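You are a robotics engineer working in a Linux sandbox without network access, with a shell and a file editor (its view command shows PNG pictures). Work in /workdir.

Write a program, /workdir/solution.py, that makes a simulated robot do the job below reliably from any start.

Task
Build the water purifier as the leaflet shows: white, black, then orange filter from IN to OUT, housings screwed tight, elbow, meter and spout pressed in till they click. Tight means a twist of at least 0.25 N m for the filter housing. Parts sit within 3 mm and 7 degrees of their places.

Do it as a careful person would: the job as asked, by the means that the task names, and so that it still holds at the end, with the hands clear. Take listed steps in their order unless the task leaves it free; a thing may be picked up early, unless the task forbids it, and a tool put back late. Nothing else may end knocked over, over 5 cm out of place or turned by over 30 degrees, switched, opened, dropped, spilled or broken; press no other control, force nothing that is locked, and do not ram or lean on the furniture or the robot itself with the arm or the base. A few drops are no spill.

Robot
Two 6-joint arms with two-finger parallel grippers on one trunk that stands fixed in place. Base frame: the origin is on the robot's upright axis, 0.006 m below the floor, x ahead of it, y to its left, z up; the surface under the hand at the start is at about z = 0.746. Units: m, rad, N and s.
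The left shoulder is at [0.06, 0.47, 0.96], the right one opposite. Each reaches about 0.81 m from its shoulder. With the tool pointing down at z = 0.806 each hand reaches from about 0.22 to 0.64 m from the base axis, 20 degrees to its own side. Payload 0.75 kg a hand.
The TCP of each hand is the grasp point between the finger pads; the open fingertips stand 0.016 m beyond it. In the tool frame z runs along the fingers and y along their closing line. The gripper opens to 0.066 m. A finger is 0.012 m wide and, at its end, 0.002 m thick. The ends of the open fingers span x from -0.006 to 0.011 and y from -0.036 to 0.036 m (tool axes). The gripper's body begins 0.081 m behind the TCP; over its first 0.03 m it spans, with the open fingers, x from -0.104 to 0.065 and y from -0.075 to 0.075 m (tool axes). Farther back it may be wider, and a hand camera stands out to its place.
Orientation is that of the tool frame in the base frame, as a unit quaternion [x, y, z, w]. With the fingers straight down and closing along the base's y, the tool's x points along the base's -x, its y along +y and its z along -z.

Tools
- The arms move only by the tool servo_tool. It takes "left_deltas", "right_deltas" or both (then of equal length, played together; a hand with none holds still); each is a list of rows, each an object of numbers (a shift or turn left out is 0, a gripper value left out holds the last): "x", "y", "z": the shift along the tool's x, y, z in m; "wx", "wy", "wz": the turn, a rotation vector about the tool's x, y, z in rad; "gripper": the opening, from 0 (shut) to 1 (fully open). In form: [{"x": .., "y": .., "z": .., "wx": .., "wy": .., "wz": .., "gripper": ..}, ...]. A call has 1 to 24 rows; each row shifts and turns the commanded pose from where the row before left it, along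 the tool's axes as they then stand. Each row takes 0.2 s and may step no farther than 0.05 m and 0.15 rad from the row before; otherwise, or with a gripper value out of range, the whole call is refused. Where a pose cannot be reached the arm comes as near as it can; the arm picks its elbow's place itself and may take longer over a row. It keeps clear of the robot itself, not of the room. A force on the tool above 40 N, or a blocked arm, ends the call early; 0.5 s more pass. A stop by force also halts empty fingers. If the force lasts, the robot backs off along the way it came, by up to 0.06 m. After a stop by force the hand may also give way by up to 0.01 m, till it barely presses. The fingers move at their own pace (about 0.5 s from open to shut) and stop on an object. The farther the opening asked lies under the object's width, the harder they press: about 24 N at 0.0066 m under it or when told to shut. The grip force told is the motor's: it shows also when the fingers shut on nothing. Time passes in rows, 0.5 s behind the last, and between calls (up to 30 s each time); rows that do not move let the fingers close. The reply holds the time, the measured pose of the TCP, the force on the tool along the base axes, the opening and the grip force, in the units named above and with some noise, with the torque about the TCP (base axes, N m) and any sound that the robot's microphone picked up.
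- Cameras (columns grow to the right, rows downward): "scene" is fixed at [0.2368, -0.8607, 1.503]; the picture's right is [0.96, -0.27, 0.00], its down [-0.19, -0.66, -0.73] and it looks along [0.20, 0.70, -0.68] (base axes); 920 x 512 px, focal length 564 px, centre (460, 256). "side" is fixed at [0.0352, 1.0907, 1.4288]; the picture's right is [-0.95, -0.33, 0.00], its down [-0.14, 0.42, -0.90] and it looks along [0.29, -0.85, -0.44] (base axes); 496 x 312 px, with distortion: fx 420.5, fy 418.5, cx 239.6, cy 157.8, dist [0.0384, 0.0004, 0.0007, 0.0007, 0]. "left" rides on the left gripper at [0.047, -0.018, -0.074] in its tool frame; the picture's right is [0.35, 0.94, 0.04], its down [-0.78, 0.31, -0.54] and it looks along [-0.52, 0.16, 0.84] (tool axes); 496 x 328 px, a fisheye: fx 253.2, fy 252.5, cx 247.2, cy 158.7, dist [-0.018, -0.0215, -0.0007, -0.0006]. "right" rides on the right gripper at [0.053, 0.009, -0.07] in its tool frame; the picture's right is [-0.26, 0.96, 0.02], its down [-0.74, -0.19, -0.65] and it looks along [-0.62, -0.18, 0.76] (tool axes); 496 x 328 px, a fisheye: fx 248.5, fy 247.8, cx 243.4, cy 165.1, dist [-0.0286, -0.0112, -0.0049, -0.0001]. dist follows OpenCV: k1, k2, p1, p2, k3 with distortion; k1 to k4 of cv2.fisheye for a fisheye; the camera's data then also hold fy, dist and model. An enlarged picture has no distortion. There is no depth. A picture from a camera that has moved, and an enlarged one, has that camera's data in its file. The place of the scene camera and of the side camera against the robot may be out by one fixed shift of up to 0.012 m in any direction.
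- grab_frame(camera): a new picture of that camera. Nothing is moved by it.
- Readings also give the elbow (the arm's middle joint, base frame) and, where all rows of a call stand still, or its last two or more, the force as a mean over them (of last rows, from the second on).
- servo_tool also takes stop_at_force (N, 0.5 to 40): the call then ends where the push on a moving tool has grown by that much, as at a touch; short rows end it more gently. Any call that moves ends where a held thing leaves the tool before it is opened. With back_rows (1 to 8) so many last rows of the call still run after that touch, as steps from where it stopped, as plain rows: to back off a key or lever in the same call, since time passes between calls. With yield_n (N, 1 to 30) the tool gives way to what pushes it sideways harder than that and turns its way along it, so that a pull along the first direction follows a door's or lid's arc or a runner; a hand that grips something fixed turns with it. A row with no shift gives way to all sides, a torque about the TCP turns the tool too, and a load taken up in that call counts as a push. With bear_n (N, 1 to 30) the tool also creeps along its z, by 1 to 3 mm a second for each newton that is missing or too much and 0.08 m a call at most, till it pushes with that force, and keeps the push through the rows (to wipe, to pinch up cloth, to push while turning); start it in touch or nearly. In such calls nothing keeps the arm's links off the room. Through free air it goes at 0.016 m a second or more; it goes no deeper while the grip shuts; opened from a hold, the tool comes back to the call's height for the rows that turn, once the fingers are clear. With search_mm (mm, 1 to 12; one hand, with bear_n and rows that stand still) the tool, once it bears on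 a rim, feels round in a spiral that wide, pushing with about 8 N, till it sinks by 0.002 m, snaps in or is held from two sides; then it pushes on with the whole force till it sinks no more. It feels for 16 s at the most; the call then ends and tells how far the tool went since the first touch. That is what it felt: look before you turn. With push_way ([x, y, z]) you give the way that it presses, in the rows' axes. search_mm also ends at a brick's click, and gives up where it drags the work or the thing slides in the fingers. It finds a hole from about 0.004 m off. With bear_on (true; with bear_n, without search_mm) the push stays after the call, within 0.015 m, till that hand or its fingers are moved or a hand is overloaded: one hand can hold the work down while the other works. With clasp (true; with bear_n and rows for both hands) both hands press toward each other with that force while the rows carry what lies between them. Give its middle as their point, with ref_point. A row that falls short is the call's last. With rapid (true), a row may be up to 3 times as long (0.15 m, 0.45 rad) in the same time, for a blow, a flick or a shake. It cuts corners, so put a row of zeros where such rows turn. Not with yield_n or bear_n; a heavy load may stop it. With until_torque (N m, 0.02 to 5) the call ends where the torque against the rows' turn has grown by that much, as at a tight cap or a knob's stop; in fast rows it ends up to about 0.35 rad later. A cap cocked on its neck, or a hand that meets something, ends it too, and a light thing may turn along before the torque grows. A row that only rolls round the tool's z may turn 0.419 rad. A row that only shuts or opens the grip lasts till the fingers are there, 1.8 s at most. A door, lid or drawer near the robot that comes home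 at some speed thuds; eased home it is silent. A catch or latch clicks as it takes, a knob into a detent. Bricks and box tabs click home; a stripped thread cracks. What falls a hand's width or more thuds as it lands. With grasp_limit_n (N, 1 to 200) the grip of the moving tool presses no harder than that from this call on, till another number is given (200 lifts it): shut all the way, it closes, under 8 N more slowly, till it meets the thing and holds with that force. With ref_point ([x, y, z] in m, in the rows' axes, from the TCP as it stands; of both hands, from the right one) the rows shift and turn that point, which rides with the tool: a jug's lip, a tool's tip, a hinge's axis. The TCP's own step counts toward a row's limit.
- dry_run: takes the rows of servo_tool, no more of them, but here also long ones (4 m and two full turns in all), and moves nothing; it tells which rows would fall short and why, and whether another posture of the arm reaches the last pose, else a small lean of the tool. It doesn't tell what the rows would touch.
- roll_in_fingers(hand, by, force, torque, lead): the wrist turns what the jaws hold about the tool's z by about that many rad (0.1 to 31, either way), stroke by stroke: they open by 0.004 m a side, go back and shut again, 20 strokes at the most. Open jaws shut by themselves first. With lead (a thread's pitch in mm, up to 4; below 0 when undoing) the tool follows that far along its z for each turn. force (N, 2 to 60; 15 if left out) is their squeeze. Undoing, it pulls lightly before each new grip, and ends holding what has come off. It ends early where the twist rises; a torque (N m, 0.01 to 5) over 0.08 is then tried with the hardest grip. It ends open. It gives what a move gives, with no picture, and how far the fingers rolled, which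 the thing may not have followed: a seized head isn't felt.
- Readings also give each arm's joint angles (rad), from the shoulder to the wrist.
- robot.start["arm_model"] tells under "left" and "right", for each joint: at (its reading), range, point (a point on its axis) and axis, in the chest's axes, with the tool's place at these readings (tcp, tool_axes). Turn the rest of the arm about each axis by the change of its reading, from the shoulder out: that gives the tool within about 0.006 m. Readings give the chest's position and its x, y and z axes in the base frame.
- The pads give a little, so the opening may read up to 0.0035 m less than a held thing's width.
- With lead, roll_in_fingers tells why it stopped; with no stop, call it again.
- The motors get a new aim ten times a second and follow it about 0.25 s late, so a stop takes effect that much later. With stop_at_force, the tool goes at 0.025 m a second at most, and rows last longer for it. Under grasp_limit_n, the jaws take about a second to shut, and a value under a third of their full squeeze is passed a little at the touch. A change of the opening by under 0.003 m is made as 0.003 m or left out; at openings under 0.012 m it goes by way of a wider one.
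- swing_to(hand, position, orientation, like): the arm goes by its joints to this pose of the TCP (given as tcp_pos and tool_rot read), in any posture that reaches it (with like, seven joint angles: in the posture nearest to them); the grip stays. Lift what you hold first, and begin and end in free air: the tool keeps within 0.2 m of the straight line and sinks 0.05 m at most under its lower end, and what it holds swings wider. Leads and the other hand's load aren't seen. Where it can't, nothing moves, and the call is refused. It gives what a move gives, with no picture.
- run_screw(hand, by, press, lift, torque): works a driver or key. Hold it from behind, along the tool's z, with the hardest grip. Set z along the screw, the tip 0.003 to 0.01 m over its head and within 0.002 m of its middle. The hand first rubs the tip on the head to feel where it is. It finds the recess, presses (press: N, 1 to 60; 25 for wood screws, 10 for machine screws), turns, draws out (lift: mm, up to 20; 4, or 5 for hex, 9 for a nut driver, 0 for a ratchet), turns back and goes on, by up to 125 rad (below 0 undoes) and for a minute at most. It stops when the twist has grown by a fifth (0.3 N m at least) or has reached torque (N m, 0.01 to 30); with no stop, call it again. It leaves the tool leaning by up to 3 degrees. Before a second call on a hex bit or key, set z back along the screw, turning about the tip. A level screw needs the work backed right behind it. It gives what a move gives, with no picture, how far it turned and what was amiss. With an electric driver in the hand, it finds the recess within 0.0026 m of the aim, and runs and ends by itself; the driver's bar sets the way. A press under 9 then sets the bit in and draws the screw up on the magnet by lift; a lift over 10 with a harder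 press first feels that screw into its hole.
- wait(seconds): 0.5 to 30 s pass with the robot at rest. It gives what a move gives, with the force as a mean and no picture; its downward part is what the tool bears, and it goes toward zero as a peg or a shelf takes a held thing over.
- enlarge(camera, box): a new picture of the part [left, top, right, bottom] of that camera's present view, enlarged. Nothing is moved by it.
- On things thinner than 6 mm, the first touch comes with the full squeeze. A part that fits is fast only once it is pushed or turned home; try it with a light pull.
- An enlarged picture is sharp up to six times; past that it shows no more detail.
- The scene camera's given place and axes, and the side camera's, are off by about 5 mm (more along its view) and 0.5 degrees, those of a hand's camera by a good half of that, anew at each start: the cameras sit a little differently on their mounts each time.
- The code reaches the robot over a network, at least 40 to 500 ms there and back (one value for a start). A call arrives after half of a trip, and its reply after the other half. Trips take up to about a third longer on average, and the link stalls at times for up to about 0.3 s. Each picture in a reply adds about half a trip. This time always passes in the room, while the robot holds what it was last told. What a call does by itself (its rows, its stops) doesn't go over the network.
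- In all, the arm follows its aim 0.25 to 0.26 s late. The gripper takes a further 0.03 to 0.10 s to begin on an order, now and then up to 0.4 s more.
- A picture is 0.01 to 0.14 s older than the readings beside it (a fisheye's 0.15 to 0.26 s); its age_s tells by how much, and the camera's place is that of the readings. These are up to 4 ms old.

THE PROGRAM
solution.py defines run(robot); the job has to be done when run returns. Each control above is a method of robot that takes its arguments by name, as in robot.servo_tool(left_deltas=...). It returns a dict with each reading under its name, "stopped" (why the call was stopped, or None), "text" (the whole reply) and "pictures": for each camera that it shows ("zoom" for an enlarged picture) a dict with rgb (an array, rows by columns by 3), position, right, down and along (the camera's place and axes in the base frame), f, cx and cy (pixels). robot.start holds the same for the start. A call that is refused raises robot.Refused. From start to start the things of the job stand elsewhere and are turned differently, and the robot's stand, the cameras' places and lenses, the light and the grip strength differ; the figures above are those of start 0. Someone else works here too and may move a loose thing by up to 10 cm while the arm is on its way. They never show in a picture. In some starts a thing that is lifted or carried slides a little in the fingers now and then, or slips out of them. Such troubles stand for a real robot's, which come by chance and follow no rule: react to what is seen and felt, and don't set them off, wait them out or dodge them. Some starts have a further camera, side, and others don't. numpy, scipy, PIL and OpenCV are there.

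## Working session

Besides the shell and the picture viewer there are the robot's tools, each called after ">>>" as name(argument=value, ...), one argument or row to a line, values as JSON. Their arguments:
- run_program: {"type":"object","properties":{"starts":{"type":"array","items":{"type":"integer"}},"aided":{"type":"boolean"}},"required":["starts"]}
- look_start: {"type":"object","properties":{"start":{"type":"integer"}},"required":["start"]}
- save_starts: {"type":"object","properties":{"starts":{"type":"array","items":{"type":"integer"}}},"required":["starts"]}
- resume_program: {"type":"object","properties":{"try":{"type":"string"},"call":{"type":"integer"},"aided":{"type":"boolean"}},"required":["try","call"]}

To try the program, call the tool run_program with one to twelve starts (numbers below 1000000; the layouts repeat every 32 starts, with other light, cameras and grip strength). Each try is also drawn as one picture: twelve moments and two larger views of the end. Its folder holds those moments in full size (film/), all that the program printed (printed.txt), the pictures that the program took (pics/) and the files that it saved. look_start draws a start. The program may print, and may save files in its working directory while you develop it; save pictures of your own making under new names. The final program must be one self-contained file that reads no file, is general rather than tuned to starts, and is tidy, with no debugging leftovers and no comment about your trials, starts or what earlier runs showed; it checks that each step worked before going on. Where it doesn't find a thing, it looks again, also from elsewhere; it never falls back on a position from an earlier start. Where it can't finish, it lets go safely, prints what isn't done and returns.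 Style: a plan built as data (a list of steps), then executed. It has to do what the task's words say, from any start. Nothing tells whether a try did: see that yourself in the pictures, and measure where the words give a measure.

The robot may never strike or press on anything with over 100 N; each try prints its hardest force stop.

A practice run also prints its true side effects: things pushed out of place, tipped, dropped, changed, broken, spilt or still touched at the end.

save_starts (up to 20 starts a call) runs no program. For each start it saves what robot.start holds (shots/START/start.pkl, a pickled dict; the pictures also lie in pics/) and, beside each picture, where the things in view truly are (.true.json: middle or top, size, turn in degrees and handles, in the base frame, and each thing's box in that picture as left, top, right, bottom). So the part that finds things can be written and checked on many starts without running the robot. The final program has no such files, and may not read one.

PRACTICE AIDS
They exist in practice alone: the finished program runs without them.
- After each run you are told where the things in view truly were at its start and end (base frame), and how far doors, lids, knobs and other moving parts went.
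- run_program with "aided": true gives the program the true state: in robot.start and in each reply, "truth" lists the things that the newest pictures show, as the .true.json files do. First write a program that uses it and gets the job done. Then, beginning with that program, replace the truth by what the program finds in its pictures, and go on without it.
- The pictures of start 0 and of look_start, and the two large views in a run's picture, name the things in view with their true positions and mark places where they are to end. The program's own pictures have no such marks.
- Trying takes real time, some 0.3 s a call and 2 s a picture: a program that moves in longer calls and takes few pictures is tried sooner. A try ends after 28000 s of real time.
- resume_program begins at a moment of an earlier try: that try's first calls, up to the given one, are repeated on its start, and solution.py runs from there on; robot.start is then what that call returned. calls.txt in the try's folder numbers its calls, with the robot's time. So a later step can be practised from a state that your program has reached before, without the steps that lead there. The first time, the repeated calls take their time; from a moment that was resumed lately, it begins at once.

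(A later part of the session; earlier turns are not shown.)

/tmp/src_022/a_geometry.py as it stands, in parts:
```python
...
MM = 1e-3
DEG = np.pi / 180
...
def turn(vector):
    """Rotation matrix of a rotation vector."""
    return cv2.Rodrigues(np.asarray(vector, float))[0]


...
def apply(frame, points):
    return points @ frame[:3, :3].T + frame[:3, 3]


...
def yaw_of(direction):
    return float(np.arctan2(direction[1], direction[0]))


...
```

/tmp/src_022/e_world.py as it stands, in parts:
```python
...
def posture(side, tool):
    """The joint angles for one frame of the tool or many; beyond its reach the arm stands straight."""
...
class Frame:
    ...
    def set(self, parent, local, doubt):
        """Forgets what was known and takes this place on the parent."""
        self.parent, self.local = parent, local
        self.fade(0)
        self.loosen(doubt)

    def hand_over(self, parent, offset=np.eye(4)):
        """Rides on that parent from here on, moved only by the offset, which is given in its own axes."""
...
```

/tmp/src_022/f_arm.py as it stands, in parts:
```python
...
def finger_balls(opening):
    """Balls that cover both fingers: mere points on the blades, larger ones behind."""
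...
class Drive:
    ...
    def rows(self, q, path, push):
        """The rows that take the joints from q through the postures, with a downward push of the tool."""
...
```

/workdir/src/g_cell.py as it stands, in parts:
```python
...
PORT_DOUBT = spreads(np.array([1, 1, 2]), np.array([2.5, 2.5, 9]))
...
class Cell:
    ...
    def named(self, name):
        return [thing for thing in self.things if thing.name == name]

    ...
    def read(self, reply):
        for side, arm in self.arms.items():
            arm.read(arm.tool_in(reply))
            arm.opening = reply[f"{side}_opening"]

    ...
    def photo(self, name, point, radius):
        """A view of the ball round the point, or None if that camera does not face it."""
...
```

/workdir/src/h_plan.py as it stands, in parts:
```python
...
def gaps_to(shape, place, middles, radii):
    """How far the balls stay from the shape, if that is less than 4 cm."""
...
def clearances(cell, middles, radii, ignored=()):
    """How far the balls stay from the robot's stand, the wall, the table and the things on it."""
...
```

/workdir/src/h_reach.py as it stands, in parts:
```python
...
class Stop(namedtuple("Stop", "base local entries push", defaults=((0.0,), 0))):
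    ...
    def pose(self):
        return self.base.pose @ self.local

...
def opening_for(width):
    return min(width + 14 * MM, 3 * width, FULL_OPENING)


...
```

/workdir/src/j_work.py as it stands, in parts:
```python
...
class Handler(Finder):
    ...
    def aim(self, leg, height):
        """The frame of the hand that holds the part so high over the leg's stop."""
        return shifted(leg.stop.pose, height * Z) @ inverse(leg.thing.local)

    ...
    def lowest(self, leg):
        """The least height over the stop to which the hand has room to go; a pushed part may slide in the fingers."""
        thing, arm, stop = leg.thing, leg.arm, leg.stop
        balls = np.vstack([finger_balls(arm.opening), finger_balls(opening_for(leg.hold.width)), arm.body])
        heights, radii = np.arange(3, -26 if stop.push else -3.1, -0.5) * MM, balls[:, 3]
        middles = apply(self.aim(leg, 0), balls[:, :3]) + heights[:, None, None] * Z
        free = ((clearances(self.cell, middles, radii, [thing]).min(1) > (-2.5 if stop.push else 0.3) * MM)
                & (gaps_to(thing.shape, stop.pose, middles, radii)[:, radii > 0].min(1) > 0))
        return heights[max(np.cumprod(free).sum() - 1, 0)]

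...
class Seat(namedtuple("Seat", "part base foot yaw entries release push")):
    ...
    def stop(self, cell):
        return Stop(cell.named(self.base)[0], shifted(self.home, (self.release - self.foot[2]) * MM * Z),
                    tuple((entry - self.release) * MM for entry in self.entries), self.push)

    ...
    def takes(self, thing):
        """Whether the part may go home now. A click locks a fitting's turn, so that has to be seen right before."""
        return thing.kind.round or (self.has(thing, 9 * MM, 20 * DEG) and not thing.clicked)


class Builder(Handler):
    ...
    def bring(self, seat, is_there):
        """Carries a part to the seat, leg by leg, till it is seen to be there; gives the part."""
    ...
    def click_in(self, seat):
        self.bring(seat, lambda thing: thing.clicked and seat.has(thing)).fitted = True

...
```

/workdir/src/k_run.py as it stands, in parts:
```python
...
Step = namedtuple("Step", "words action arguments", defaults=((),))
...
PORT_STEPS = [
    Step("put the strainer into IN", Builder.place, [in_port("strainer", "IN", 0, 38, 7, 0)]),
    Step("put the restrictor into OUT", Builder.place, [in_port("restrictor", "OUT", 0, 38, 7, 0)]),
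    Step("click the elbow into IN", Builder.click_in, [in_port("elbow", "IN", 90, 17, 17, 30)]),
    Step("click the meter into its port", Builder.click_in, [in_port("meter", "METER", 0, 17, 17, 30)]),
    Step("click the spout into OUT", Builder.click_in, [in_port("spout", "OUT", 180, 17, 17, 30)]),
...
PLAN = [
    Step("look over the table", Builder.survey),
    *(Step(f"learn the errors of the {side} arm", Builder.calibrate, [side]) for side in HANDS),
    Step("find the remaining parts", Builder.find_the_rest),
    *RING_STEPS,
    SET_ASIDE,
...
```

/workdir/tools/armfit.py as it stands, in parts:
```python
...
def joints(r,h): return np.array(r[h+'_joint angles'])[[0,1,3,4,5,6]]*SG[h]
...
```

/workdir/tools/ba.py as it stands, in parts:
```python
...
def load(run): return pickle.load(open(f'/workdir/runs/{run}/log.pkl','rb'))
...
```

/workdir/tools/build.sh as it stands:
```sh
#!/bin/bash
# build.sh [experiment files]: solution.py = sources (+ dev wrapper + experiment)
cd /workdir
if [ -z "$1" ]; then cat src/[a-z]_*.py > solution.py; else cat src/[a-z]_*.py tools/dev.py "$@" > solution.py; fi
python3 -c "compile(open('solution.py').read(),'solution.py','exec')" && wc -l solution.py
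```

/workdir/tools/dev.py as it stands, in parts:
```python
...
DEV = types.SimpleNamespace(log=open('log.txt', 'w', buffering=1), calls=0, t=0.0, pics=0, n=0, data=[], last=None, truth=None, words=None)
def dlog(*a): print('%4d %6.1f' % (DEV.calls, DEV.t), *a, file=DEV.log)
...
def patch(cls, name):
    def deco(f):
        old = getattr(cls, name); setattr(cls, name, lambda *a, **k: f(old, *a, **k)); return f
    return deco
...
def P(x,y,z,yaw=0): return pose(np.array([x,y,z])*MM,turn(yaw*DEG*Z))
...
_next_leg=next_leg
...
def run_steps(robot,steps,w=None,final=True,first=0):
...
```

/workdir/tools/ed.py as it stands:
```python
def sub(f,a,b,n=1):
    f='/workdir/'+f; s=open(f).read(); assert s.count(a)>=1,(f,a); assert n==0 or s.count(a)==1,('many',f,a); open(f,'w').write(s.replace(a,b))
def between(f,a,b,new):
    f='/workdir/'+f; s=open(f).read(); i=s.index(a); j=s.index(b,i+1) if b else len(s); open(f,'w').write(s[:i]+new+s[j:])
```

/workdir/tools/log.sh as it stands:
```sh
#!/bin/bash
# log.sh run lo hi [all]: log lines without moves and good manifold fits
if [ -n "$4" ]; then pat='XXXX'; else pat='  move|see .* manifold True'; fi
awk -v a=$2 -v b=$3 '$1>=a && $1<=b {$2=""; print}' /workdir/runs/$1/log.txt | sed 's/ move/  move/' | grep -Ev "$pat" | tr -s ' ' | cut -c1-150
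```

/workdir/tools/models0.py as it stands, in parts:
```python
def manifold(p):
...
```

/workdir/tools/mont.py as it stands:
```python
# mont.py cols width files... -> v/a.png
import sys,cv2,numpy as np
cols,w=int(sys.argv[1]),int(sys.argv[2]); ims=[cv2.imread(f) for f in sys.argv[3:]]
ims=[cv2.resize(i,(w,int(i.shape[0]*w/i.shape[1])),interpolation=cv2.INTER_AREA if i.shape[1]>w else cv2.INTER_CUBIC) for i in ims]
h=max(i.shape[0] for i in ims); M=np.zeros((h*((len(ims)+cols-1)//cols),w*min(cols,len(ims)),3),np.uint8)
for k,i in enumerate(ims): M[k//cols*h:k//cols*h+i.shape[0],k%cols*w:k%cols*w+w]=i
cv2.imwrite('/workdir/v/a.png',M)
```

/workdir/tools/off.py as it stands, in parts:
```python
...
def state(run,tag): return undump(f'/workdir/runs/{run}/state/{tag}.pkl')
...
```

```bash
cd /workdir && cat tools/fits.py | head -20; python3 tools/fits.py 5 360 'see .* spout' 023_start5:1085:1095 023_start5:1115:1125 023_start5:1225:1235 && tools/log.sh 023_start5 1068 1082 all | cut -c1-150 | grep -v "  move"; tools/log.sh 023_start5 1106 1112 all | cut -c1-150;  tools/log.sh 023_start5 1136 1142 all | cut -c1-150
```

```text
# fits.py cols width pattern run... : montage of the overlays whose log line matches
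import sys,re,glob,subprocess
cols,w,pat=sys.argv[1:4]; fs=[]
for run in sys.argv[4:]:
    lo,hi=0,9999
    if ':' in run: run,lo,hi=run.split(':'); lo,hi=int(lo),int(hi)
    cnt={}
    for l in open(f'/workdir/runs/{run}/log.txt'):
        p=l.split()
        if len(p)>2 and p[2]=='see':
            n=int(p[0]); k=cnt.get(n,0); cnt[n]=k+1; g=sorted(glob.glob(f'/workdir/runs/{run}/fit/{n:04d}_*'))
            if re.search(pat,l) and lo<=n<=hi and k<len(g): fs.append(g[k])
print(len(fs),' '.join(f.split('/')[3][9:]+':'+f.split('/')[-1][:4].lstrip('0') for f in fs[:40])); subprocess.run(['python3','/workdir/tools/mont.py',cols,w]+fs[:40])
15 5:1085 5:1086 5:1089 5:1092 5:1095 5:1115 5:1116 5:1119 5:1122 5:1125 5:1225 5:1226 5:1229 5:1232 5:1235
1068 see right manifold True e0.89 c0.62 s0.26 [ 0.1 0.1 -0.3 0.1 -0.1 -0.1]
1068 see right spout True e0.74 c0.70 s0.65 [ 0. -0.1 -0. 0.1 0.2 -0. ]
1068 INHAND spout [-0.2 -2.1 -1.7 0.7 -0. 0.3]
1069 move right 1 err [-0.1 0. -0.4 0.1 0.2 0. ] F [-7.3 -3. 1.3] T [0.12, 0.1, 0.01] op 10.5
1069 at [ -78.2 -124.9 45.6 0.2 -0.1 -180. ]
1070 move right 1 err [-0.1 0.1 -0.1 0.1 -0.1 0.1] F [ 1.6 -0.1 3.3] T [-0.03, 0.15, 0.17] op 10.5
1070 at [ -77.9 -124.8 42.9 -0.1 -0.1 -179.9]
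1071 move right 1 err [-0.6 0.2 1.3 0.1 -0.1 0.2] F [ 1.4 -0.1 3.7] T [0.0, 0.16, 0.25] op 10.5
1071 at [ -78.5 -124.7 41.3 -0.1 -0.1 -179.8]
1072 move right 1 err [-0.8 -0.1 0.4 0.1 -0.1 0.2] F [ 1.2 -0.3 4.1] T [0.0, 0.2, 0.19] op 10.5 push 0
1072 at [ -78.7 -125. 37.7 -0.1 -0.1 -179.8]
1073 move right 1 err [-0.2 -0.1 1.3 0. -0.2 -0. ] F [1. 0.1 2.3] T [0.02, 0.19, 0.23] op 10.5 push 0
1073 at [ -78. -125. 35. -0.2 -0. 180. ]
1074 move right 1 err [-0.4 0.1 0.1 0. -0. 0. ] F [ 1.3 -1. 4. ] T [-0.01, 0.19, 0.23] op 10.5 push 0
1074 at [ -78.4 -124.8 31.1 -0. -0. -180. ]
1075 move right 1 err [-1. -0.1 0.5 0.1 0. 0.1] F [0.9 0.5 3.7] T [0.02, 0.18, 0.21] op 10.5 push 0
1075 at [ -79. -125. 27.6 0. -0.1 -179.9]
1076 move right 1 err [-0.3 0. 0.4 -0.2 -0.1 0. ] F [-6.4 -3.5 2.8] T [0.06, 0.19, 0.18] op 10.5 push 0
1076 at [ -78.2 -125.1 23.9 -0.1 0.2 -180. ]
1077 move right 1 err [ 0. 0.1 1.2 -0.1 -0.1 -0.2] F [1.5 0.2 3.7] T [-0.05, 0.11, 0.15] op 10.5 push 0
1077 at [ -77.8 -125. 22.2 -0.1 0.1 179.8]
1078 move right 1 err [ 0. 0.1 1.3 -0.1 0.1 -0.1] F [-8.1 -2.6 2. ] T [0.0, -0.18, -0.22] op 10.5 push 0
1078 at [ -78. -125. 22.3 0.1 0.1 179.9]
1080 move right 1 err [ 0.6 -0.7 3. -0.1 -0.5 -0.1] F [ 8.4 3.2 -5.3] T [-0.03, -0.12, -0.15] op 25.4 push 0
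1081 move right 1 err [ 1. 0.2 3.2 -0. -0.6 -0.1] F [ 8.1 2.4 -4.9] T [-0.02, -0.22, -0.19] op 25.4 push 0
1082 move right 6 err [-0. 0.4 3.2 -0.2 -0.5 0.1] F [ 0.8 0.3 -5.7] T [-0.01, -0.2, -0.21] op 25.4 push 0
1106 CLOSED spout op 10.5 of 11.8 [-0.3 0.3 0.3 0.1 -0.1 0.1]
1106 LEG spout 2.0 0.0s right held tilt 3>0 w12 from [ 382.2 -217.2 849.1] to [ -78. -125. 21.] yaw 180 True
1107 move right 2 err [-1.8 1.3 -0.2 -0.1 0.3 0.2] F [-10.5 -7.1 5.2] T [0.06, -0.11, 0.02] op 10.5 push 0
1108 move right 1 err [-1.7 0.8 -0.8 -0.2 0.5 0.4] F [ 1.5 2.6 -5.9] T [0.08, 0.08, -0.05] op 10.5 push 0
1108 at [ -80. -124.3 23.1 0.5 0.2 -179.6]
1110 move right 1 err [ 1.2 0.9 0.6 -0.1 -0.1 0.1] F [ 1. 1.2 -6.4] T [0.09, -0.24, 0.03] op 25.4 push 0
1111 move right 1 err [ 1.4 0.8 1.3 0. -0.3 0.3] F [ 2.1 1.5 -6. ] T [0.12, -0.22, 0.06] op 25.4 push 0
1112 move right 6 err [ 1.4 0. 0. -0. -0.2 0.3] F [ 1.1 0.6 -5.1] T [0.17, -0.19, -0.01] op 25.4 push 0
1136 CLOSED spout op 10.5 of 11.8 [ 0.7 -1.3 -0. -0.1 0. 0. ]
1136 LEG spout 2.0 0.0s right held tilt 3>0 w12 from [ 383.3 -218.5 847.6] to [ -78. -125. 21.] yaw 180 True
1137 move right 2 err [-1.5 0.7 0.5 -0.2 0.2 0.4] F [-8.3 -5.7 0.4] T [0.1, -0.26, 0.03] op 10.5 push 0
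1138 move right 1 err [-1.3 0.6 3.4 -0.1 0.2 0.1] F [-2.3 -0.6 9.7] T [-0.24, 0.34, 0.0] op 10.5 push 0
1138 at [ -79.5 -124.5 19.2 0.2 0.1 -179.9]
1139 move right 1 err [-1.7 0.9 1.7 -0.1 0.2 0.1] F [ 0. 1. 16.1] T [-0.25, 0.31, -0.07] op 10.5 push 6
1139 at [ -79.3 -124.3 18.9 0.2 0.1 -179.9]
1140 SOUND snap
1140 move right 1 err [-3.1 1.2 1.1 -0.2 0.2 0.2] F [-2.5 -0.3 18. ] T [0.09, 0.1, -0.07] op 10.5 push 12
1140 at [ -80.3 -124.4 18. 0.2 0.2 -179.8]
1141 move right 1 err [-2.2 0.8 0.1 -0.1 0.4 0.4] F [-11.3 -7. 1.9] T [0.01, -0.33, 0.04] op 10.5 push 0
1141 at [ -80.5 -124.3 18.2 0.4 0.1 -179.6]
```

View /workdir/v/a.png

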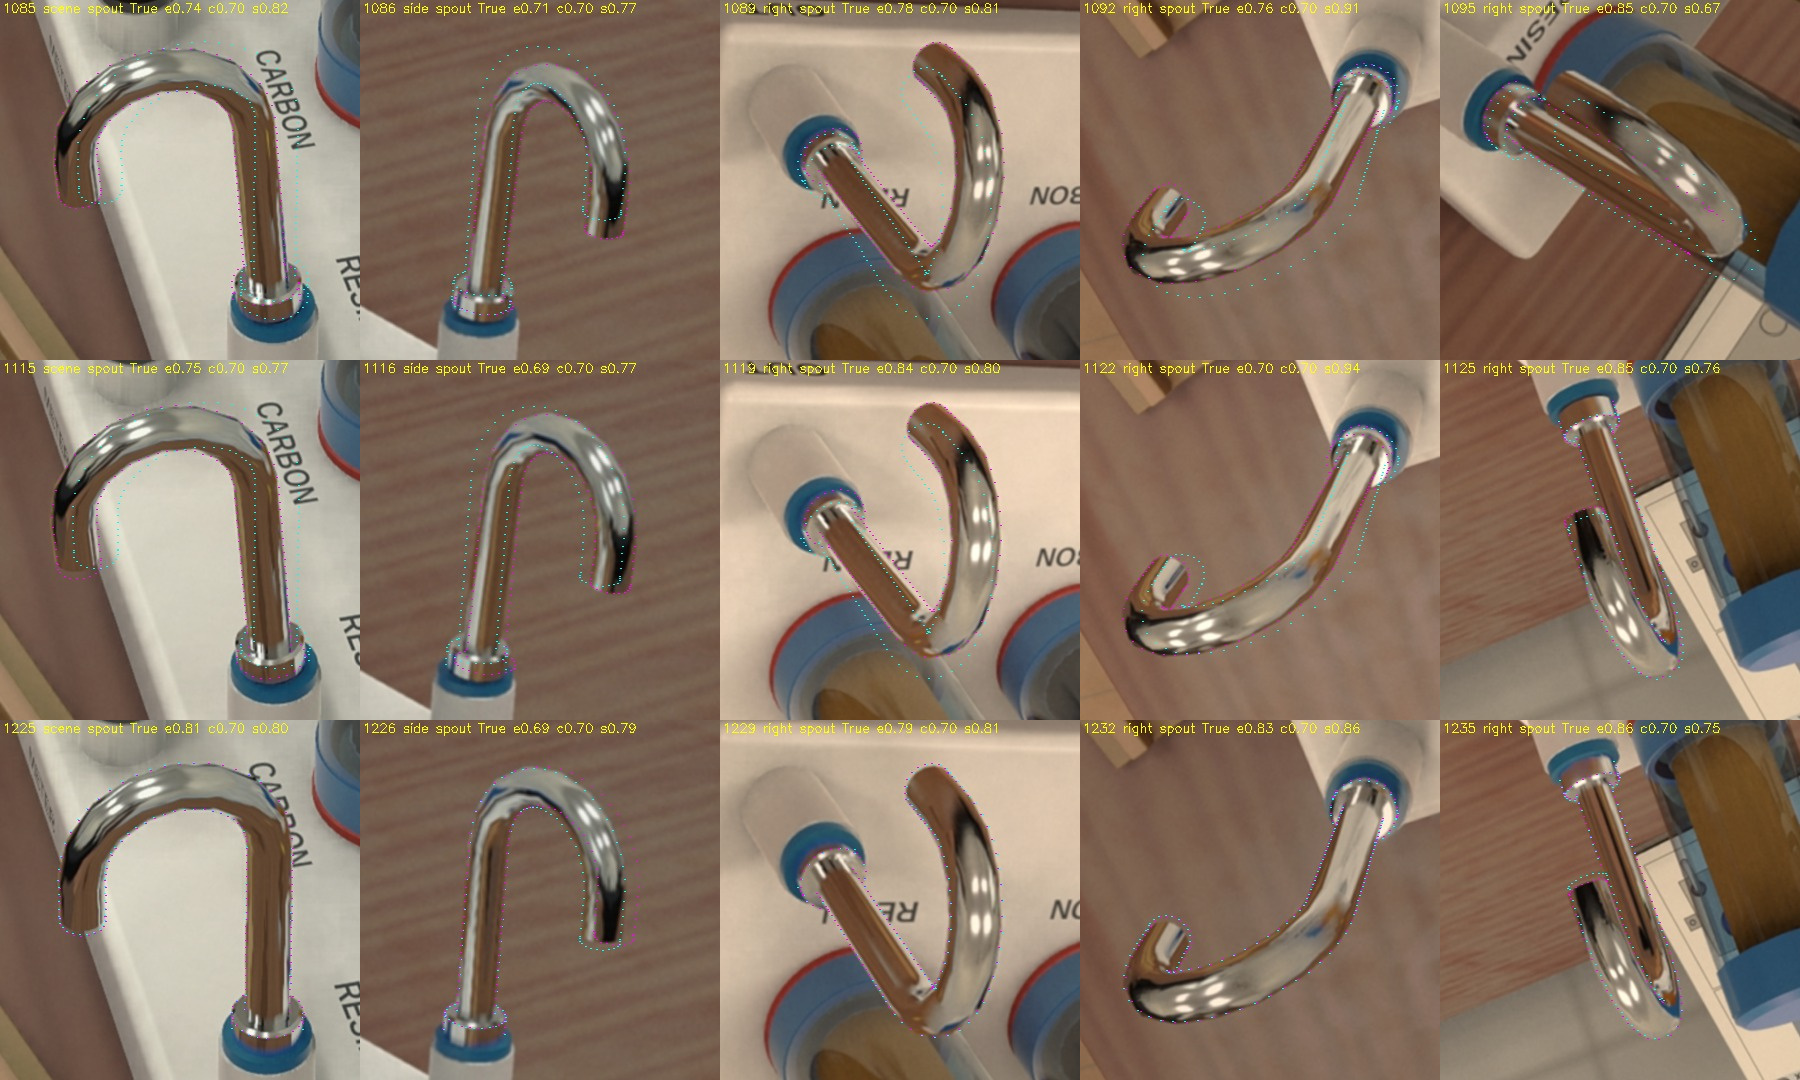

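```bash
cd /workdir && cat tools/off.py && grep -n -A22 "^def spout_shape" src/c_models.py && grep -n '"spout"\|"elbow"\|"meter"' -A3 src/c_models.py | tail -22 && grep -n -A14 "^def finger_balls" src/*.py && cat > /tmp/l1.py <<'E'
exec(open('/workdir/tools/off.py').read())
w=state('023_start5','s22'); c=w.cell; t=c.named('spout')[0]; seat=PORT_STEPS[4].arguments[0]
for z in (20.5,18.7,22):
    t.set(c.manifold,P(-79,-124.8,z)@pose(rotation=turn(-2.4*DEG*Y)@turn(177.4*DEG*Z)),PORT_DOUBT); t.depth=.017
    for a in c.arms.values(): a.load=None
    leg=_next_leg(c,[t],seat.stop(c))[1]; arm=leg.arm
    print(z,leg.hold.frame[:3]*[1,1,1,1000])
    arm.joints.read=arm.posture(t.pose@leg.hold.frame)-arm.joints.offsets; arm.opening=.0105
    t.hand_over(arm.hand); arm.load=t; stop=leg.stop
    balls = np.vstack([finger_balls(arm.opening), finger_balls(opening_for(leg.hold.width)), arm.body])
    heights, radii = np.arange(3, -8, -1) * MM, balls[:, 3]
    middles = apply(w.aim(leg, 0), balls[:, :3]) + heights[:, None, None] * Z
    print(clearances(c, middles, radii, [t]).min(1)/MM, gaps_to(t.shape, stop.pose, middles, radii)[:, radii > 0].min(1)/MM, gaps_to(t.shape, stop.pose, middles, radii)[:, radii > 0].argmin(1),w.lowest(leg))
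E
python3 /tmp/l1.py
```

```text
import os; os.environ['OMP_NUM_THREADS']='1'; os.environ['OPENBLAS_NUM_THREADS']='1'
os.makedirs('/tmp/off',exist_ok=True); os.chdir('/tmp/off')
exec(open('/workdir/tools/lib.py').read()); exec(compile(open('/workdir/tools/dev.py').read(),'dev.py','exec'))
def pic(run,n,name='zoom'):
    p=glob.glob(f'/workdir/runs/{run}/pics/{n:03d}_{name}.png')[0]; d=json.load(open(p[:-4]+'.json')); d={k:np.array(v) if isinstance(v,list) else v for k,v in d.items()}; d['rgb']=cv2.imread(p)[...,::-1].copy(); return d
def state(run,tag): return undump(f'/workdir/runs/{run}/state/{tag}.pkl')
class Fake:
    Refused=Exception
    def __init__(s,run,n=0): s.run=run; s.files=sorted(glob.glob(f'/workdir/runs/{run}/pics/*_zoom.png')); s.i=n
    def enlarge(s,camera,box): s.i+=1; return {'pictures':{'zoom':pic(s.run,int(os.path.basename(s.files[s.i-1])[:3]))}}
TN={'sealing ring':'ring','filter plug':'plug','inlet strainer':'strainer','flow restrictor':'restrictor','filter housing':'housing','inlet elbow':'elbow','pressure meter':'meter'}
def truth(n):
    out={}
    for f in glob.glob(f'/workdir/shots/{n}/pics/*.true.json'):
        d=json.load(open(f)); d=d if isinstance(d,list) else d['things']
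        for t in d: out[(t['name'],tuple(t['centre']))]=(TN.get(t['name'],t['name']),np.array(t['centre']))
    return list(out.values())
def pic_at(run,call):
    calls=[l.split() for l in open(f'/workdir/runs/{run}/calls.txt')]; k=sum(c[3]=='enlarge' for c in calls[:call]); f=sorted(glob.glob(f'/workdir/runs/{run}/pics/*_zoom.png'),key=lambda p:int(os.path.basename(p).split('_')[0]))
    return pic(run,int(os.path.basename(f[k-1]).split('_')[0]))
def cam_at(run,call):
    l=open(f'/workdir/runs/{run}/calls.txt').readlines()[call-1]; return next(n for n in ('scene','side','left','right') if n in l)
def view_at(c,run,call,name):
    p=pic_at(run,call)
    if name in HANDS: c.arms[name].read(picture_pose(p)@inverse(c.arms[name].mount))
    return View(p,c.cameras[name])
def looks(run,what,lo=0,hi=9999):
    out=[]
    for l in open(f'/workdir/runs/{run}/log.txt'):
        w=l.split()
        if len(w)>4 and w[2]=='see' and what in l and lo<=int(w[0])<=hi: out.append((int(w[0]),w[3]))
    return list(dict.fromkeys(out))
106:def spout_shape():
107-    shape = Shape(2.5)
108-    shape.drum(6, 0, 17, rims=(True, False))
109-    shape.drum(9.5, 17, 24)
110-    shape.drum(5.9, 24, 84.1, rims=(False, False))
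111-    shape.pipe(bend(24.9, 84.1, np.pi, 25), 5.9)
112-    shape.drum(5.9, 69.1, 84.1, (49.8, 0, 0), rims=(True, False))
113-    return shape
114-
115-
116-def housing_shape():
117-    shape = Shape(3.5)
118-    shape.drum(28.5, 16, 100, rims=(False, False))
119-    shape.colour = "blue"
120-    shape.drum(29.4, 0, 16)
121-    shape.circle((0, 0, 0), 26.4)
122-    shape.drum(29.3, 100, 120)
123-    shape.face(26.3, 123, 3)
124-    return shape
125-
126-
127-def holder_shape():
128-    shape = Shape(3.0)
210:    "meter": Kind(meter_shape(), (-Z, Z, X - 0.48 * Z), (-Z,), (Grip((0, 0, 34), 38, 7),), True),
211:    "elbow": Kind(elbow_shape(), ELBOW_DOWNS, ELBOW_DOWNS, ELBOW_GRIPS, False, ELBOW_TWINS),
212:    "spout": Kind(spout_shape(), (Y, -Y), (Y, -Y), SPOUT_GRIPS),
213-}
214-
215-
src/f_arm.py:26:def finger_balls(opening):
src/f_arm.py-27-    """Balls that cover both fingers: mere points on the blades, larger ones behind."""
src/f_arm.py-28-    balls = [(-9, 17, -60, 13), (9, 17, -60, 13)]
src/f_arm.py-29-    for back in (0, 4, 9, 15, 22, 31, 40, 48, 56):
src/f_arm.py-30-        near, far, thick = 8.45 + 0.2 * back, -1.55 - 0.365 * back, 1.4 + 0.45 * back
src/f_arm.py-31-        balls += [(x, y, 16.3 - back, 0) for x, share in ((near, 1), ((near + far) / 2, 0.8), (far, 0.6))
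src/f_arm.py-32-                  for y in (0.1 * back, share * thick)]
src/f_arm.py-33-    balls = np.array(balls) * MM + (0, opening / 2, 0, 0)
src/f_arm.py-34-    return np.vstack([balls, balls * (1, -1, 1, 1)])
src/f_arm.py-35-
src/f_arm.py-36-
src/f_arm.py-37-def arm_shape(side, q):
src/f_arm.py-38-    """The bulk of an arm without its fingers, in the base frame."""
src/f_arm.py-39-    shape, (tool, _, points) = Shape(), links(side, q)
src/f_arm.py-40-    shape.rod(points[1] / MM - 200 * Z, points[1] / MM, 60)
20.5 [[-1.   0.3  0.   2.9]
 [ 0.3  1.   0.  -0.8]
 [ 0.   0.  -1.  43.3]]
[13. 12. 11. 10.  9.  8.  7.  6.  5.  4.  3.] [-0.2 -0.1  0.1  0.2  0.5  0.7  1.   1.4  1.7  2.1  1.6] [0 0 0 0 0 0 0 0 0 0 9] 0.003
18.7 [[-1.   0.3  0.   2.9]
 [ 0.3  1.   0.  -0.8]
 [ 0.   0.  -1.  43.3]]
[13. 12. 11. 10.  9.  8.  7.  6.  5.  4.  3.] [-0.2 -0.1  0.1  0.2  0.5  0.7  1.   1.4  1.7  2.1  1.6] [0 0 0 0 0 0 0 0 0 0 9] 0.003
22 [[-1.   0.3  0.   2.9]
 [ 0.3  1.   0.  -0.8]
 [ 0.   0.  -1.  43.3]]
[13. 12. 11. 10.  9.  8.  7.  6.  5.  4.  3.] [-0.2 -0.1  0.1  0.2  0.5  0.7  1.   1.4  1.7  2.1  1.6] [0 0 0 0 0 0 0 0 0 0 9] 0.003
```

```bash
cd /workdir && python3 - <<'E'
exec(open('tools/ed.py').read())
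sub('src/j_work.py','''        free = ((clearances(self.cell, middles, radii, [thing]).min(1) > (-2.5 if stop.push else 0.3) * MM)
                & (gaps_to(thing.shape, stop.pose, middles, radii)[:, radii > 0].min(1) > 0))
''','''        free = clearances(self.cell, middles, radii, [thing]).min(1) > (-2.5 if stop.push else 0.3) * MM
        free &= (heights > -3.1 * MM) | (gaps_to(thing.shape, stop.pose, middles, radii)[:, radii > 0].min(1) > 0)
''')
import json,glob
for f in glob.glob('shots/2/pics/*.true.json'):
    d=json.load(open(f)); d=d if isinstance(d,list) else d['things']
    print(f,[t for t in d if 'spout' in t['name'] or 'manifold' in t['name']])
E
grep -n "SPOUT_GRIPS =" -A4 src/c_models.py; grep -n "^Grip" -B3 src/c_models.py; grep -i -h "spout" runs/024_start14/*.txt | grep -v "see \|LEG\|SEEN\|CLOSED\|INHAND" | head -5 | cut -c1-400; ls runs/024_start14
```

```text
shots/2/pics/000_side.true.json []
shots/2/pics/000_scene.true.json []
shots/2/pics/000_right.true.json []
shots/2/pics/000_left.true.json []
196:SPOUT_GRIPS = (Grip((0, 0, 33), 11.8, 6, floor=25.5), Grip((0, 0, 50), 11.8, 6, 0.6), Grip((0, 0, 76), 11.8, 8, 1.2))
197-ELBOW_DOWNS = (Y - 0.05 * Z, -Y - 0.05 * Z)
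198-ELBOW_TWINS = [pose(0.0407 * Z, turn(np.pi * unit(axis))) @ pose(-0.0407 * Z) for axis in (X, Z, X - Z)]
199-KINDS = {
200-    "manifold": Kind(manifold_shape()),
183-# A place for the fingers: the point between the pads (mm), the width there, how far that point lies from the
184-# fingertips, how much it is disliked, the way that the fingers close (None: any way across the part's axis), and the
185-# height on the part that fingers from above must not pass.
186:Grip = namedtuple("Grip", "point width bite cost closing floor", defaults=(0, None, None))
calls.txt
film
film.png
fit
log.txt
moves.pkl
pics
printed.txt
snap
solution.py
state
```

```bash
cd /workdir && python3 - <<'E'
import json,glob,collections
c=collections.Counter()
for f in glob.glob('shots/*/pics/*.true.json'):
    d=json.load(open(f)); d=d if isinstance(d,list) else d['things']
    for t in d: c[t['name']]+=1
    if '/2/' in f:
        for t in d:
            if t['name'] not in ('sealing ring','filter plug','filter housing') and 'scene' in f: print(t)
print(c)
E
```

```text
{'name': 'white filter', 'centre': [0.767, -0.32, 0.779], 'size': [0.039, 0.039, 0.095], 'yaw': 42.0, 'tilt': 0, 'foot_top_z': [0.731, 0.826], 'box': [653, 333, 698, 396]}
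{'name': 'black filter', 'centre': [0.335, -0.256, 0.779], 'size': [0.039, 0.039, 0.095], 'yaw': -70.0, 'tilt': 0, 'foot_top_z': [0.731, 0.826], 'box': [365, 298, 396, 359]}
{'name': 'orange filter', 'centre': [0.489, -0.35, 0.779], 'size': [0.039, 0.039, 0.095], 'yaw': 86.0, 'tilt': 0, 'foot_top_z': [0.731, 0.826], 'box': [469, 347, 498, 412]}
{'name': 'inlet strainer', 'centre': [0.454, -0.256, 0.74], 'size': [0.012, 0.012, 0.018], 'yaw': 132.0, 'tilt': 0, 'foot_top_z': [0.731, 0.749], 'box': [455, 340, 463, 352]}
{'name': 'flow restrictor', 'centre': [0.519, -0.244, 0.74], 'size': [0.012, 0.012, 0.018], 'yaw': -68.0, 'tilt': 0, 'foot_top_z': [0.731, 0.749], 'box': [495, 335, 503, 347]}
{'name': 'inlet elbow', 'centre': [0.527, 0.275, 0.741], 'size': [0.034, 0.019, 0.053], 'yaw': -14.0, 'tilt': 94, 'foot_top_z': [0.729, 0.753], 'box': [484, 162, 501, 178]}
{'name': 'pressure meter', 'centre': [0.303, 0.191, 0.752], 'size': [0.038, 0.038, 0.042], 'yaw': 84.0, 'tilt': 0, 'foot_top_z': [0.731, 0.773], 'box': [383, 172, 401, 194]}
Counter({'sealing ring': 192, 'filter plug': 192, 'filter housing': 192, 'white filter': 64, 'black filter': 64, 'orange filter': 64, 'inlet strainer': 64, 'flow restrictor': 64, 'inlet elbow': 64, 'pressure meter': 64})
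```

```bash
cd /workdir && cat > exp/spout.py <<'E'
ATTEMPTS=2
def true(w,tag):
    t=w.cell.named('spout')[0]; DEV.truth=None
    w.cell.photo('scene',t.middle,.05)
    dlog('TRUTH',tag,[{k:v for k,v in x.items() if k!='box'} for x in DEV.truth or [] if 'spout' in x['name'] or 'manif' in x['name']] or [x['name'] for x in DEV.truth or []],'man',w.cell.manifold.pose[:3,3]/MM,'%.1f'%(yaw_of(w.cell.manifold.pose[:3,0])/DEG))
@patch(Mover,'servo')
def _(old,w,arm,rows,**k):
    if DEV.words and rows[0].get('gripper')==0: true(w,'open')
    r=old(w,arm,rows,**k)
    if DEV.words and arm.opening<.015: true(w,'held')
    return r
def trial(w,seat,again):
    t=w.cell.named('spout')[0]
    w.bring(seat.loosely,lambda f: seat.takes(f)); true(w,'loose')
    DEV.words=True; w.click_in(seat); DEV.words=False; t.fitted=False; true(w,'clicked')
def run(robot):
    w=run_steps(robot,PLAN[:4],final=False)
    w.cell.named('restrictor')[0].fitted=True
    seat=PORT_STEPS[4].arguments[0]
    run_steps(robot,[Step('trial',trial,[seat,i]) for i in range(2)],w,first=4)
E
tools/build.sh exp/spout.py
```

```text
2779 solution.py
```

>>> run_program(
  starts=[2,5,3],
  aided=true,
)

```text
start 2: the program ran to its end; ended at 406 s after 305 calls; force stops 0; side effects: none; picture: runs/025_start2/film.png
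truly, at the start (base frame, m): sealing ring middle [0.348, 0.025, 0.748], turned 92.0 degrees; white filter middle [0.767, -0.32, 0.779], turned 42.0 degrees; filter plug middle [0.278, -0.112, 0.74], turned 29.0 degrees; sealing ring middle [0.352, -0.07, 0.748], turned -88.0 degrees; black filter middle [0.335, -0.256, 0.779], turned -70.0 degrees; filter plug middle [0.429, -0.449, 0.74], turned 171.0 degrees; sealing ring middle [0.353, -0.155, 0.748], turned 92.0 degrees; orange filter middle [0.489, -0.35, 0.779], turned 86.0 degrees; filter plug middle [0.413, -0.1, 0.74], turned -34.0 degrees; inlet strainer middle [0.454, -0.256, 0.74], turned 132.0 degrees; flow restrictor middle [0.519, -0.244, 0.74], turned -68.0 degrees; filter housing middle [0.351, 0.443, 0.761], turned 29.0 degrees; filter housing middle [0.537, 0.184, 0.761], turned -175.0 degrees; filter housing middle [0.607, 0.417, 0.761], turned -150.0 degrees; inlet elbow middle [0.527, 0.275, 0.741], turned -14.0 degrees; pressure meter middle [0.303, 0.191, 0.752], turned 84.0 degrees
truly, at the end (base frame, m): sealing ring middle [0.348, 0.025, 0.748], turned 92.0 degrees; white filter middle [0.767, -0.32, 0.779], turned 42.0 degrees; filter plug middle [0.278, -0.112, 0.74], turned 29.0 degrees; sealing ring middle [0.352, -0.07, 0.748], turned -88.0 degrees; black filter middle [0.335, -0.256, 0.779], turned -70.0 degrees; filter plug middle [0.429, -0.449, 0.74], turned 171.0 degrees; sealing ring middle [0.353, -0.155, 0.748], turned 92.0 degrees; orange filter middle [0.489, -0.35, 0.779], turned 86.0 degrees; filter plug middle [0.413, -0.1, 0.74], turned -34.0 degrees; inlet strainer middle [0.454, -0.256, 0.74], turned 132.0 degrees; flow restrictor middle [0.519, -0.244, 0.74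], turned -68.0 degrees; filter housing middle [0.351, 0.443, 0.761], turned 29.0 degrees; filter housing middle [0.537, 0.184, 0.761], turned -175.0 degrees; filter housing middle [0.607, 0.417, 0.761], turned -150.0 degrees; inlet elbow middle [0.527, 0.275, 0.741], turned -14.0 degrees; pressure meter middle [0.303, 0.191, 0.752], turned 84.0 degrees
DONE 
calls 101 pics 67 sim 124s cpu 17s mem 247MB
DONE 128:spout did not go down into its place
calls 305 pics 128 sim 405s cpu 28s mem 247MB

start 5: the program ran to its end; ended at 408 s after 267 calls; force stops 0; side effects: none; picture: runs/025_start5/film.png
truly, at the start (base frame, m): sealing ring middle [0.288, 0.019, 0.76], turned -77.0 degrees; white filter middle [0.36, -0.308, 0.791], turned -105.0 degrees; filter plug middle [0.59, -0.313, 0.752], turned 13.0 degrees; sealing ring middle [0.31, -0.068, 0.76], turned -79.0 degrees; black filter middle [0.327, -0.412, 0.791], turned -60.0 degrees; filter plug middle [0.617, -0.452, 0.752], turned -28.0 degrees; sealing ring middle [0.332, -0.155, 0.76], turned 104.0 degrees; orange filter middle [0.509, -0.328, 0.791], turned -87.0 degrees; filter plug middle [0.612, -0.104, 0.752], turned -151.0 degrees; inlet strainer middle [0.597, -0.173, 0.753], turned -79.0 degrees; flow restrictor middle [0.527, 0.133, 0.753], turned 151.0 degrees; filter housing middle [0.595, 0.045, 0.773], turned -57.0 degrees; filter housing middle [0.404, 0.373, 0.773], turned 14.0 degrees; filter housing middle [0.711, 0.251, 0.773], turned -70.0 degrees; inlet elbow middle [0.329, 0.101, 0.753], turned -76.0 degrees; pressure meter middle [0.542, 0.215, 0.765], turned -55.0 degrees
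truly, at the end (base frame, m): sealing ring middle [0.288, 0.019, 0.76], turned -77.0 degrees; white filter middle [0.36, -0.308, 0.791], turned -105.0 degrees; filter plug middle [0.59, -0.313, 0.752], turned 13.0 degrees; sealing ring middle [0.31, -0.068, 0.76], turned -79.0 degrees; black filter middle [0.327, -0.412, 0.791], turned -60.0 degrees; filter plug middle [0.617, -0.452, 0.752], turned -28.0 degrees; sealing ring middle [0.332, -0.155, 0.76], turned 104.0 degrees; orange filter middle [0.509, -0.328, 0.791], turned -87.0 degrees; filter plug middle [0.612, -0.104, 0.752], turned -151.0 degrees; inlet strainer middle [0.597, -0.173, 0.753], turned -79.0 degrees; flow restrictor middle [0.527, 0.133, 0.753], turned 151.0 degrees; filter housing middle [0.595, 0.045, 0.773], turned -57.0 degrees; filter housing middle [0.404, 0.373, 0.773], turned 14.0 degrees; filter housing middle [0.711, 0.251, 0.773], turned -70.0 degrees; inlet elbow middle [0.329, 0.101, 0.753], turned -76.0 degrees; pressure meter middle [0.542, 0.215, 0.765], turned -55.0 degrees
DONE 
calls 79 pics 45 sim 117s cpu 12s mem 274MB
DONE 
calls 267 pics 102 sim 407s cpu 23s mem 274MB

start 3: the program ran to its end; ended at 478 s after 270 calls; force stops 0; side effects: none; picture: runs/025_start3/film.png
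truly, at the start (base frame, m): sealing ring middle [0.323, -0.09, 0.765], turned -86.0 degrees; white filter middle [0.424, -0.435, 0.796], turned -17.0 degrees; filter plug middle [0.467, -0.328, 0.757], turned -79.0 degrees; sealing ring middle [0.324, -0.177, 0.765], turned 71.0 degrees; black filter middle [0.644, -0.181, 0.796], turned 19.0 degrees; filter plug middle [0.496, -0.297, 0.757], turned 31.0 degrees; sealing ring middle [0.327, -0.265, 0.765], turned 92.0 degrees; orange filter middle [0.576, -0.345, 0.796], turned -93.0 degrees; filter plug middle [0.668, -0.335, 0.757], turned 20.0 degrees; inlet strainer middle [0.585, -0.109, 0.757], turned -106.0 degrees; flow restrictor middle [0.604, -0.267, 0.757], turned -158.0 degrees; filter housing middle [0.374, 0.369, 0.778], turned 157.0 degrees; filter housing middle [0.6, 0.188, 0.778], turned 62.0 degrees; filter housing middle [0.452, 0.257, 0.778], turned 12.0 degrees; inlet elbow middle [0.492, 0.127, 0.758], turned 112.0 degrees; pressure meter middle [0.505, 0.364, 0.769], turned 4.0 degrees
truly, at the end (base frame, m): sealing ring middle [0.323, -0.09, 0.765], turned -86.0 degrees; white filter middle [0.424, -0.435, 0.796], turned -17.0 degrees; filter plug middle [0.467, -0.328, 0.757], turned -79.0 degrees; sealing ring middle [0.324, -0.177, 0.765], turned 71.0 degrees; black filter middle [0.644, -0.181, 0.796], turned 19.0 degrees; filter plug middle [0.496, -0.297, 0.757], turned 31.0 degrees; sealing ring middle [0.327, -0.265, 0.765], turned 92.0 degrees; orange filter middle [0.576, -0.345, 0.796], turned -93.0 degrees; filter plug middle [0.668, -0.335, 0.757], turned 20.0 degrees; inlet strainer middle [0.585, -0.109, 0.757], turned -106.0 degrees; flow restrictor middle [0.604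, -0.267, 0.757], turned -158.0 degrees; filter housing middle [0.374, 0.369, 0.778], turned 157.0 degrees; filter housing middle [0.6, 0.188, 0.778], turned 62.0 degrees; filter housing middle [0.452, 0.257, 0.778], turned 12.0 degrees; inlet elbow middle [0.492, 0.127, 0.758], turned 112.0 degrees; pressure meter middle [0.505, 0.364, 0.769], turned 4.0 degrees
DONE 
calls 81 pics 45 sim 146s cpu 12s mem 280MB
DONE 
calls 270 pics 104 sim 475s cpu 22s mem 280MB
```

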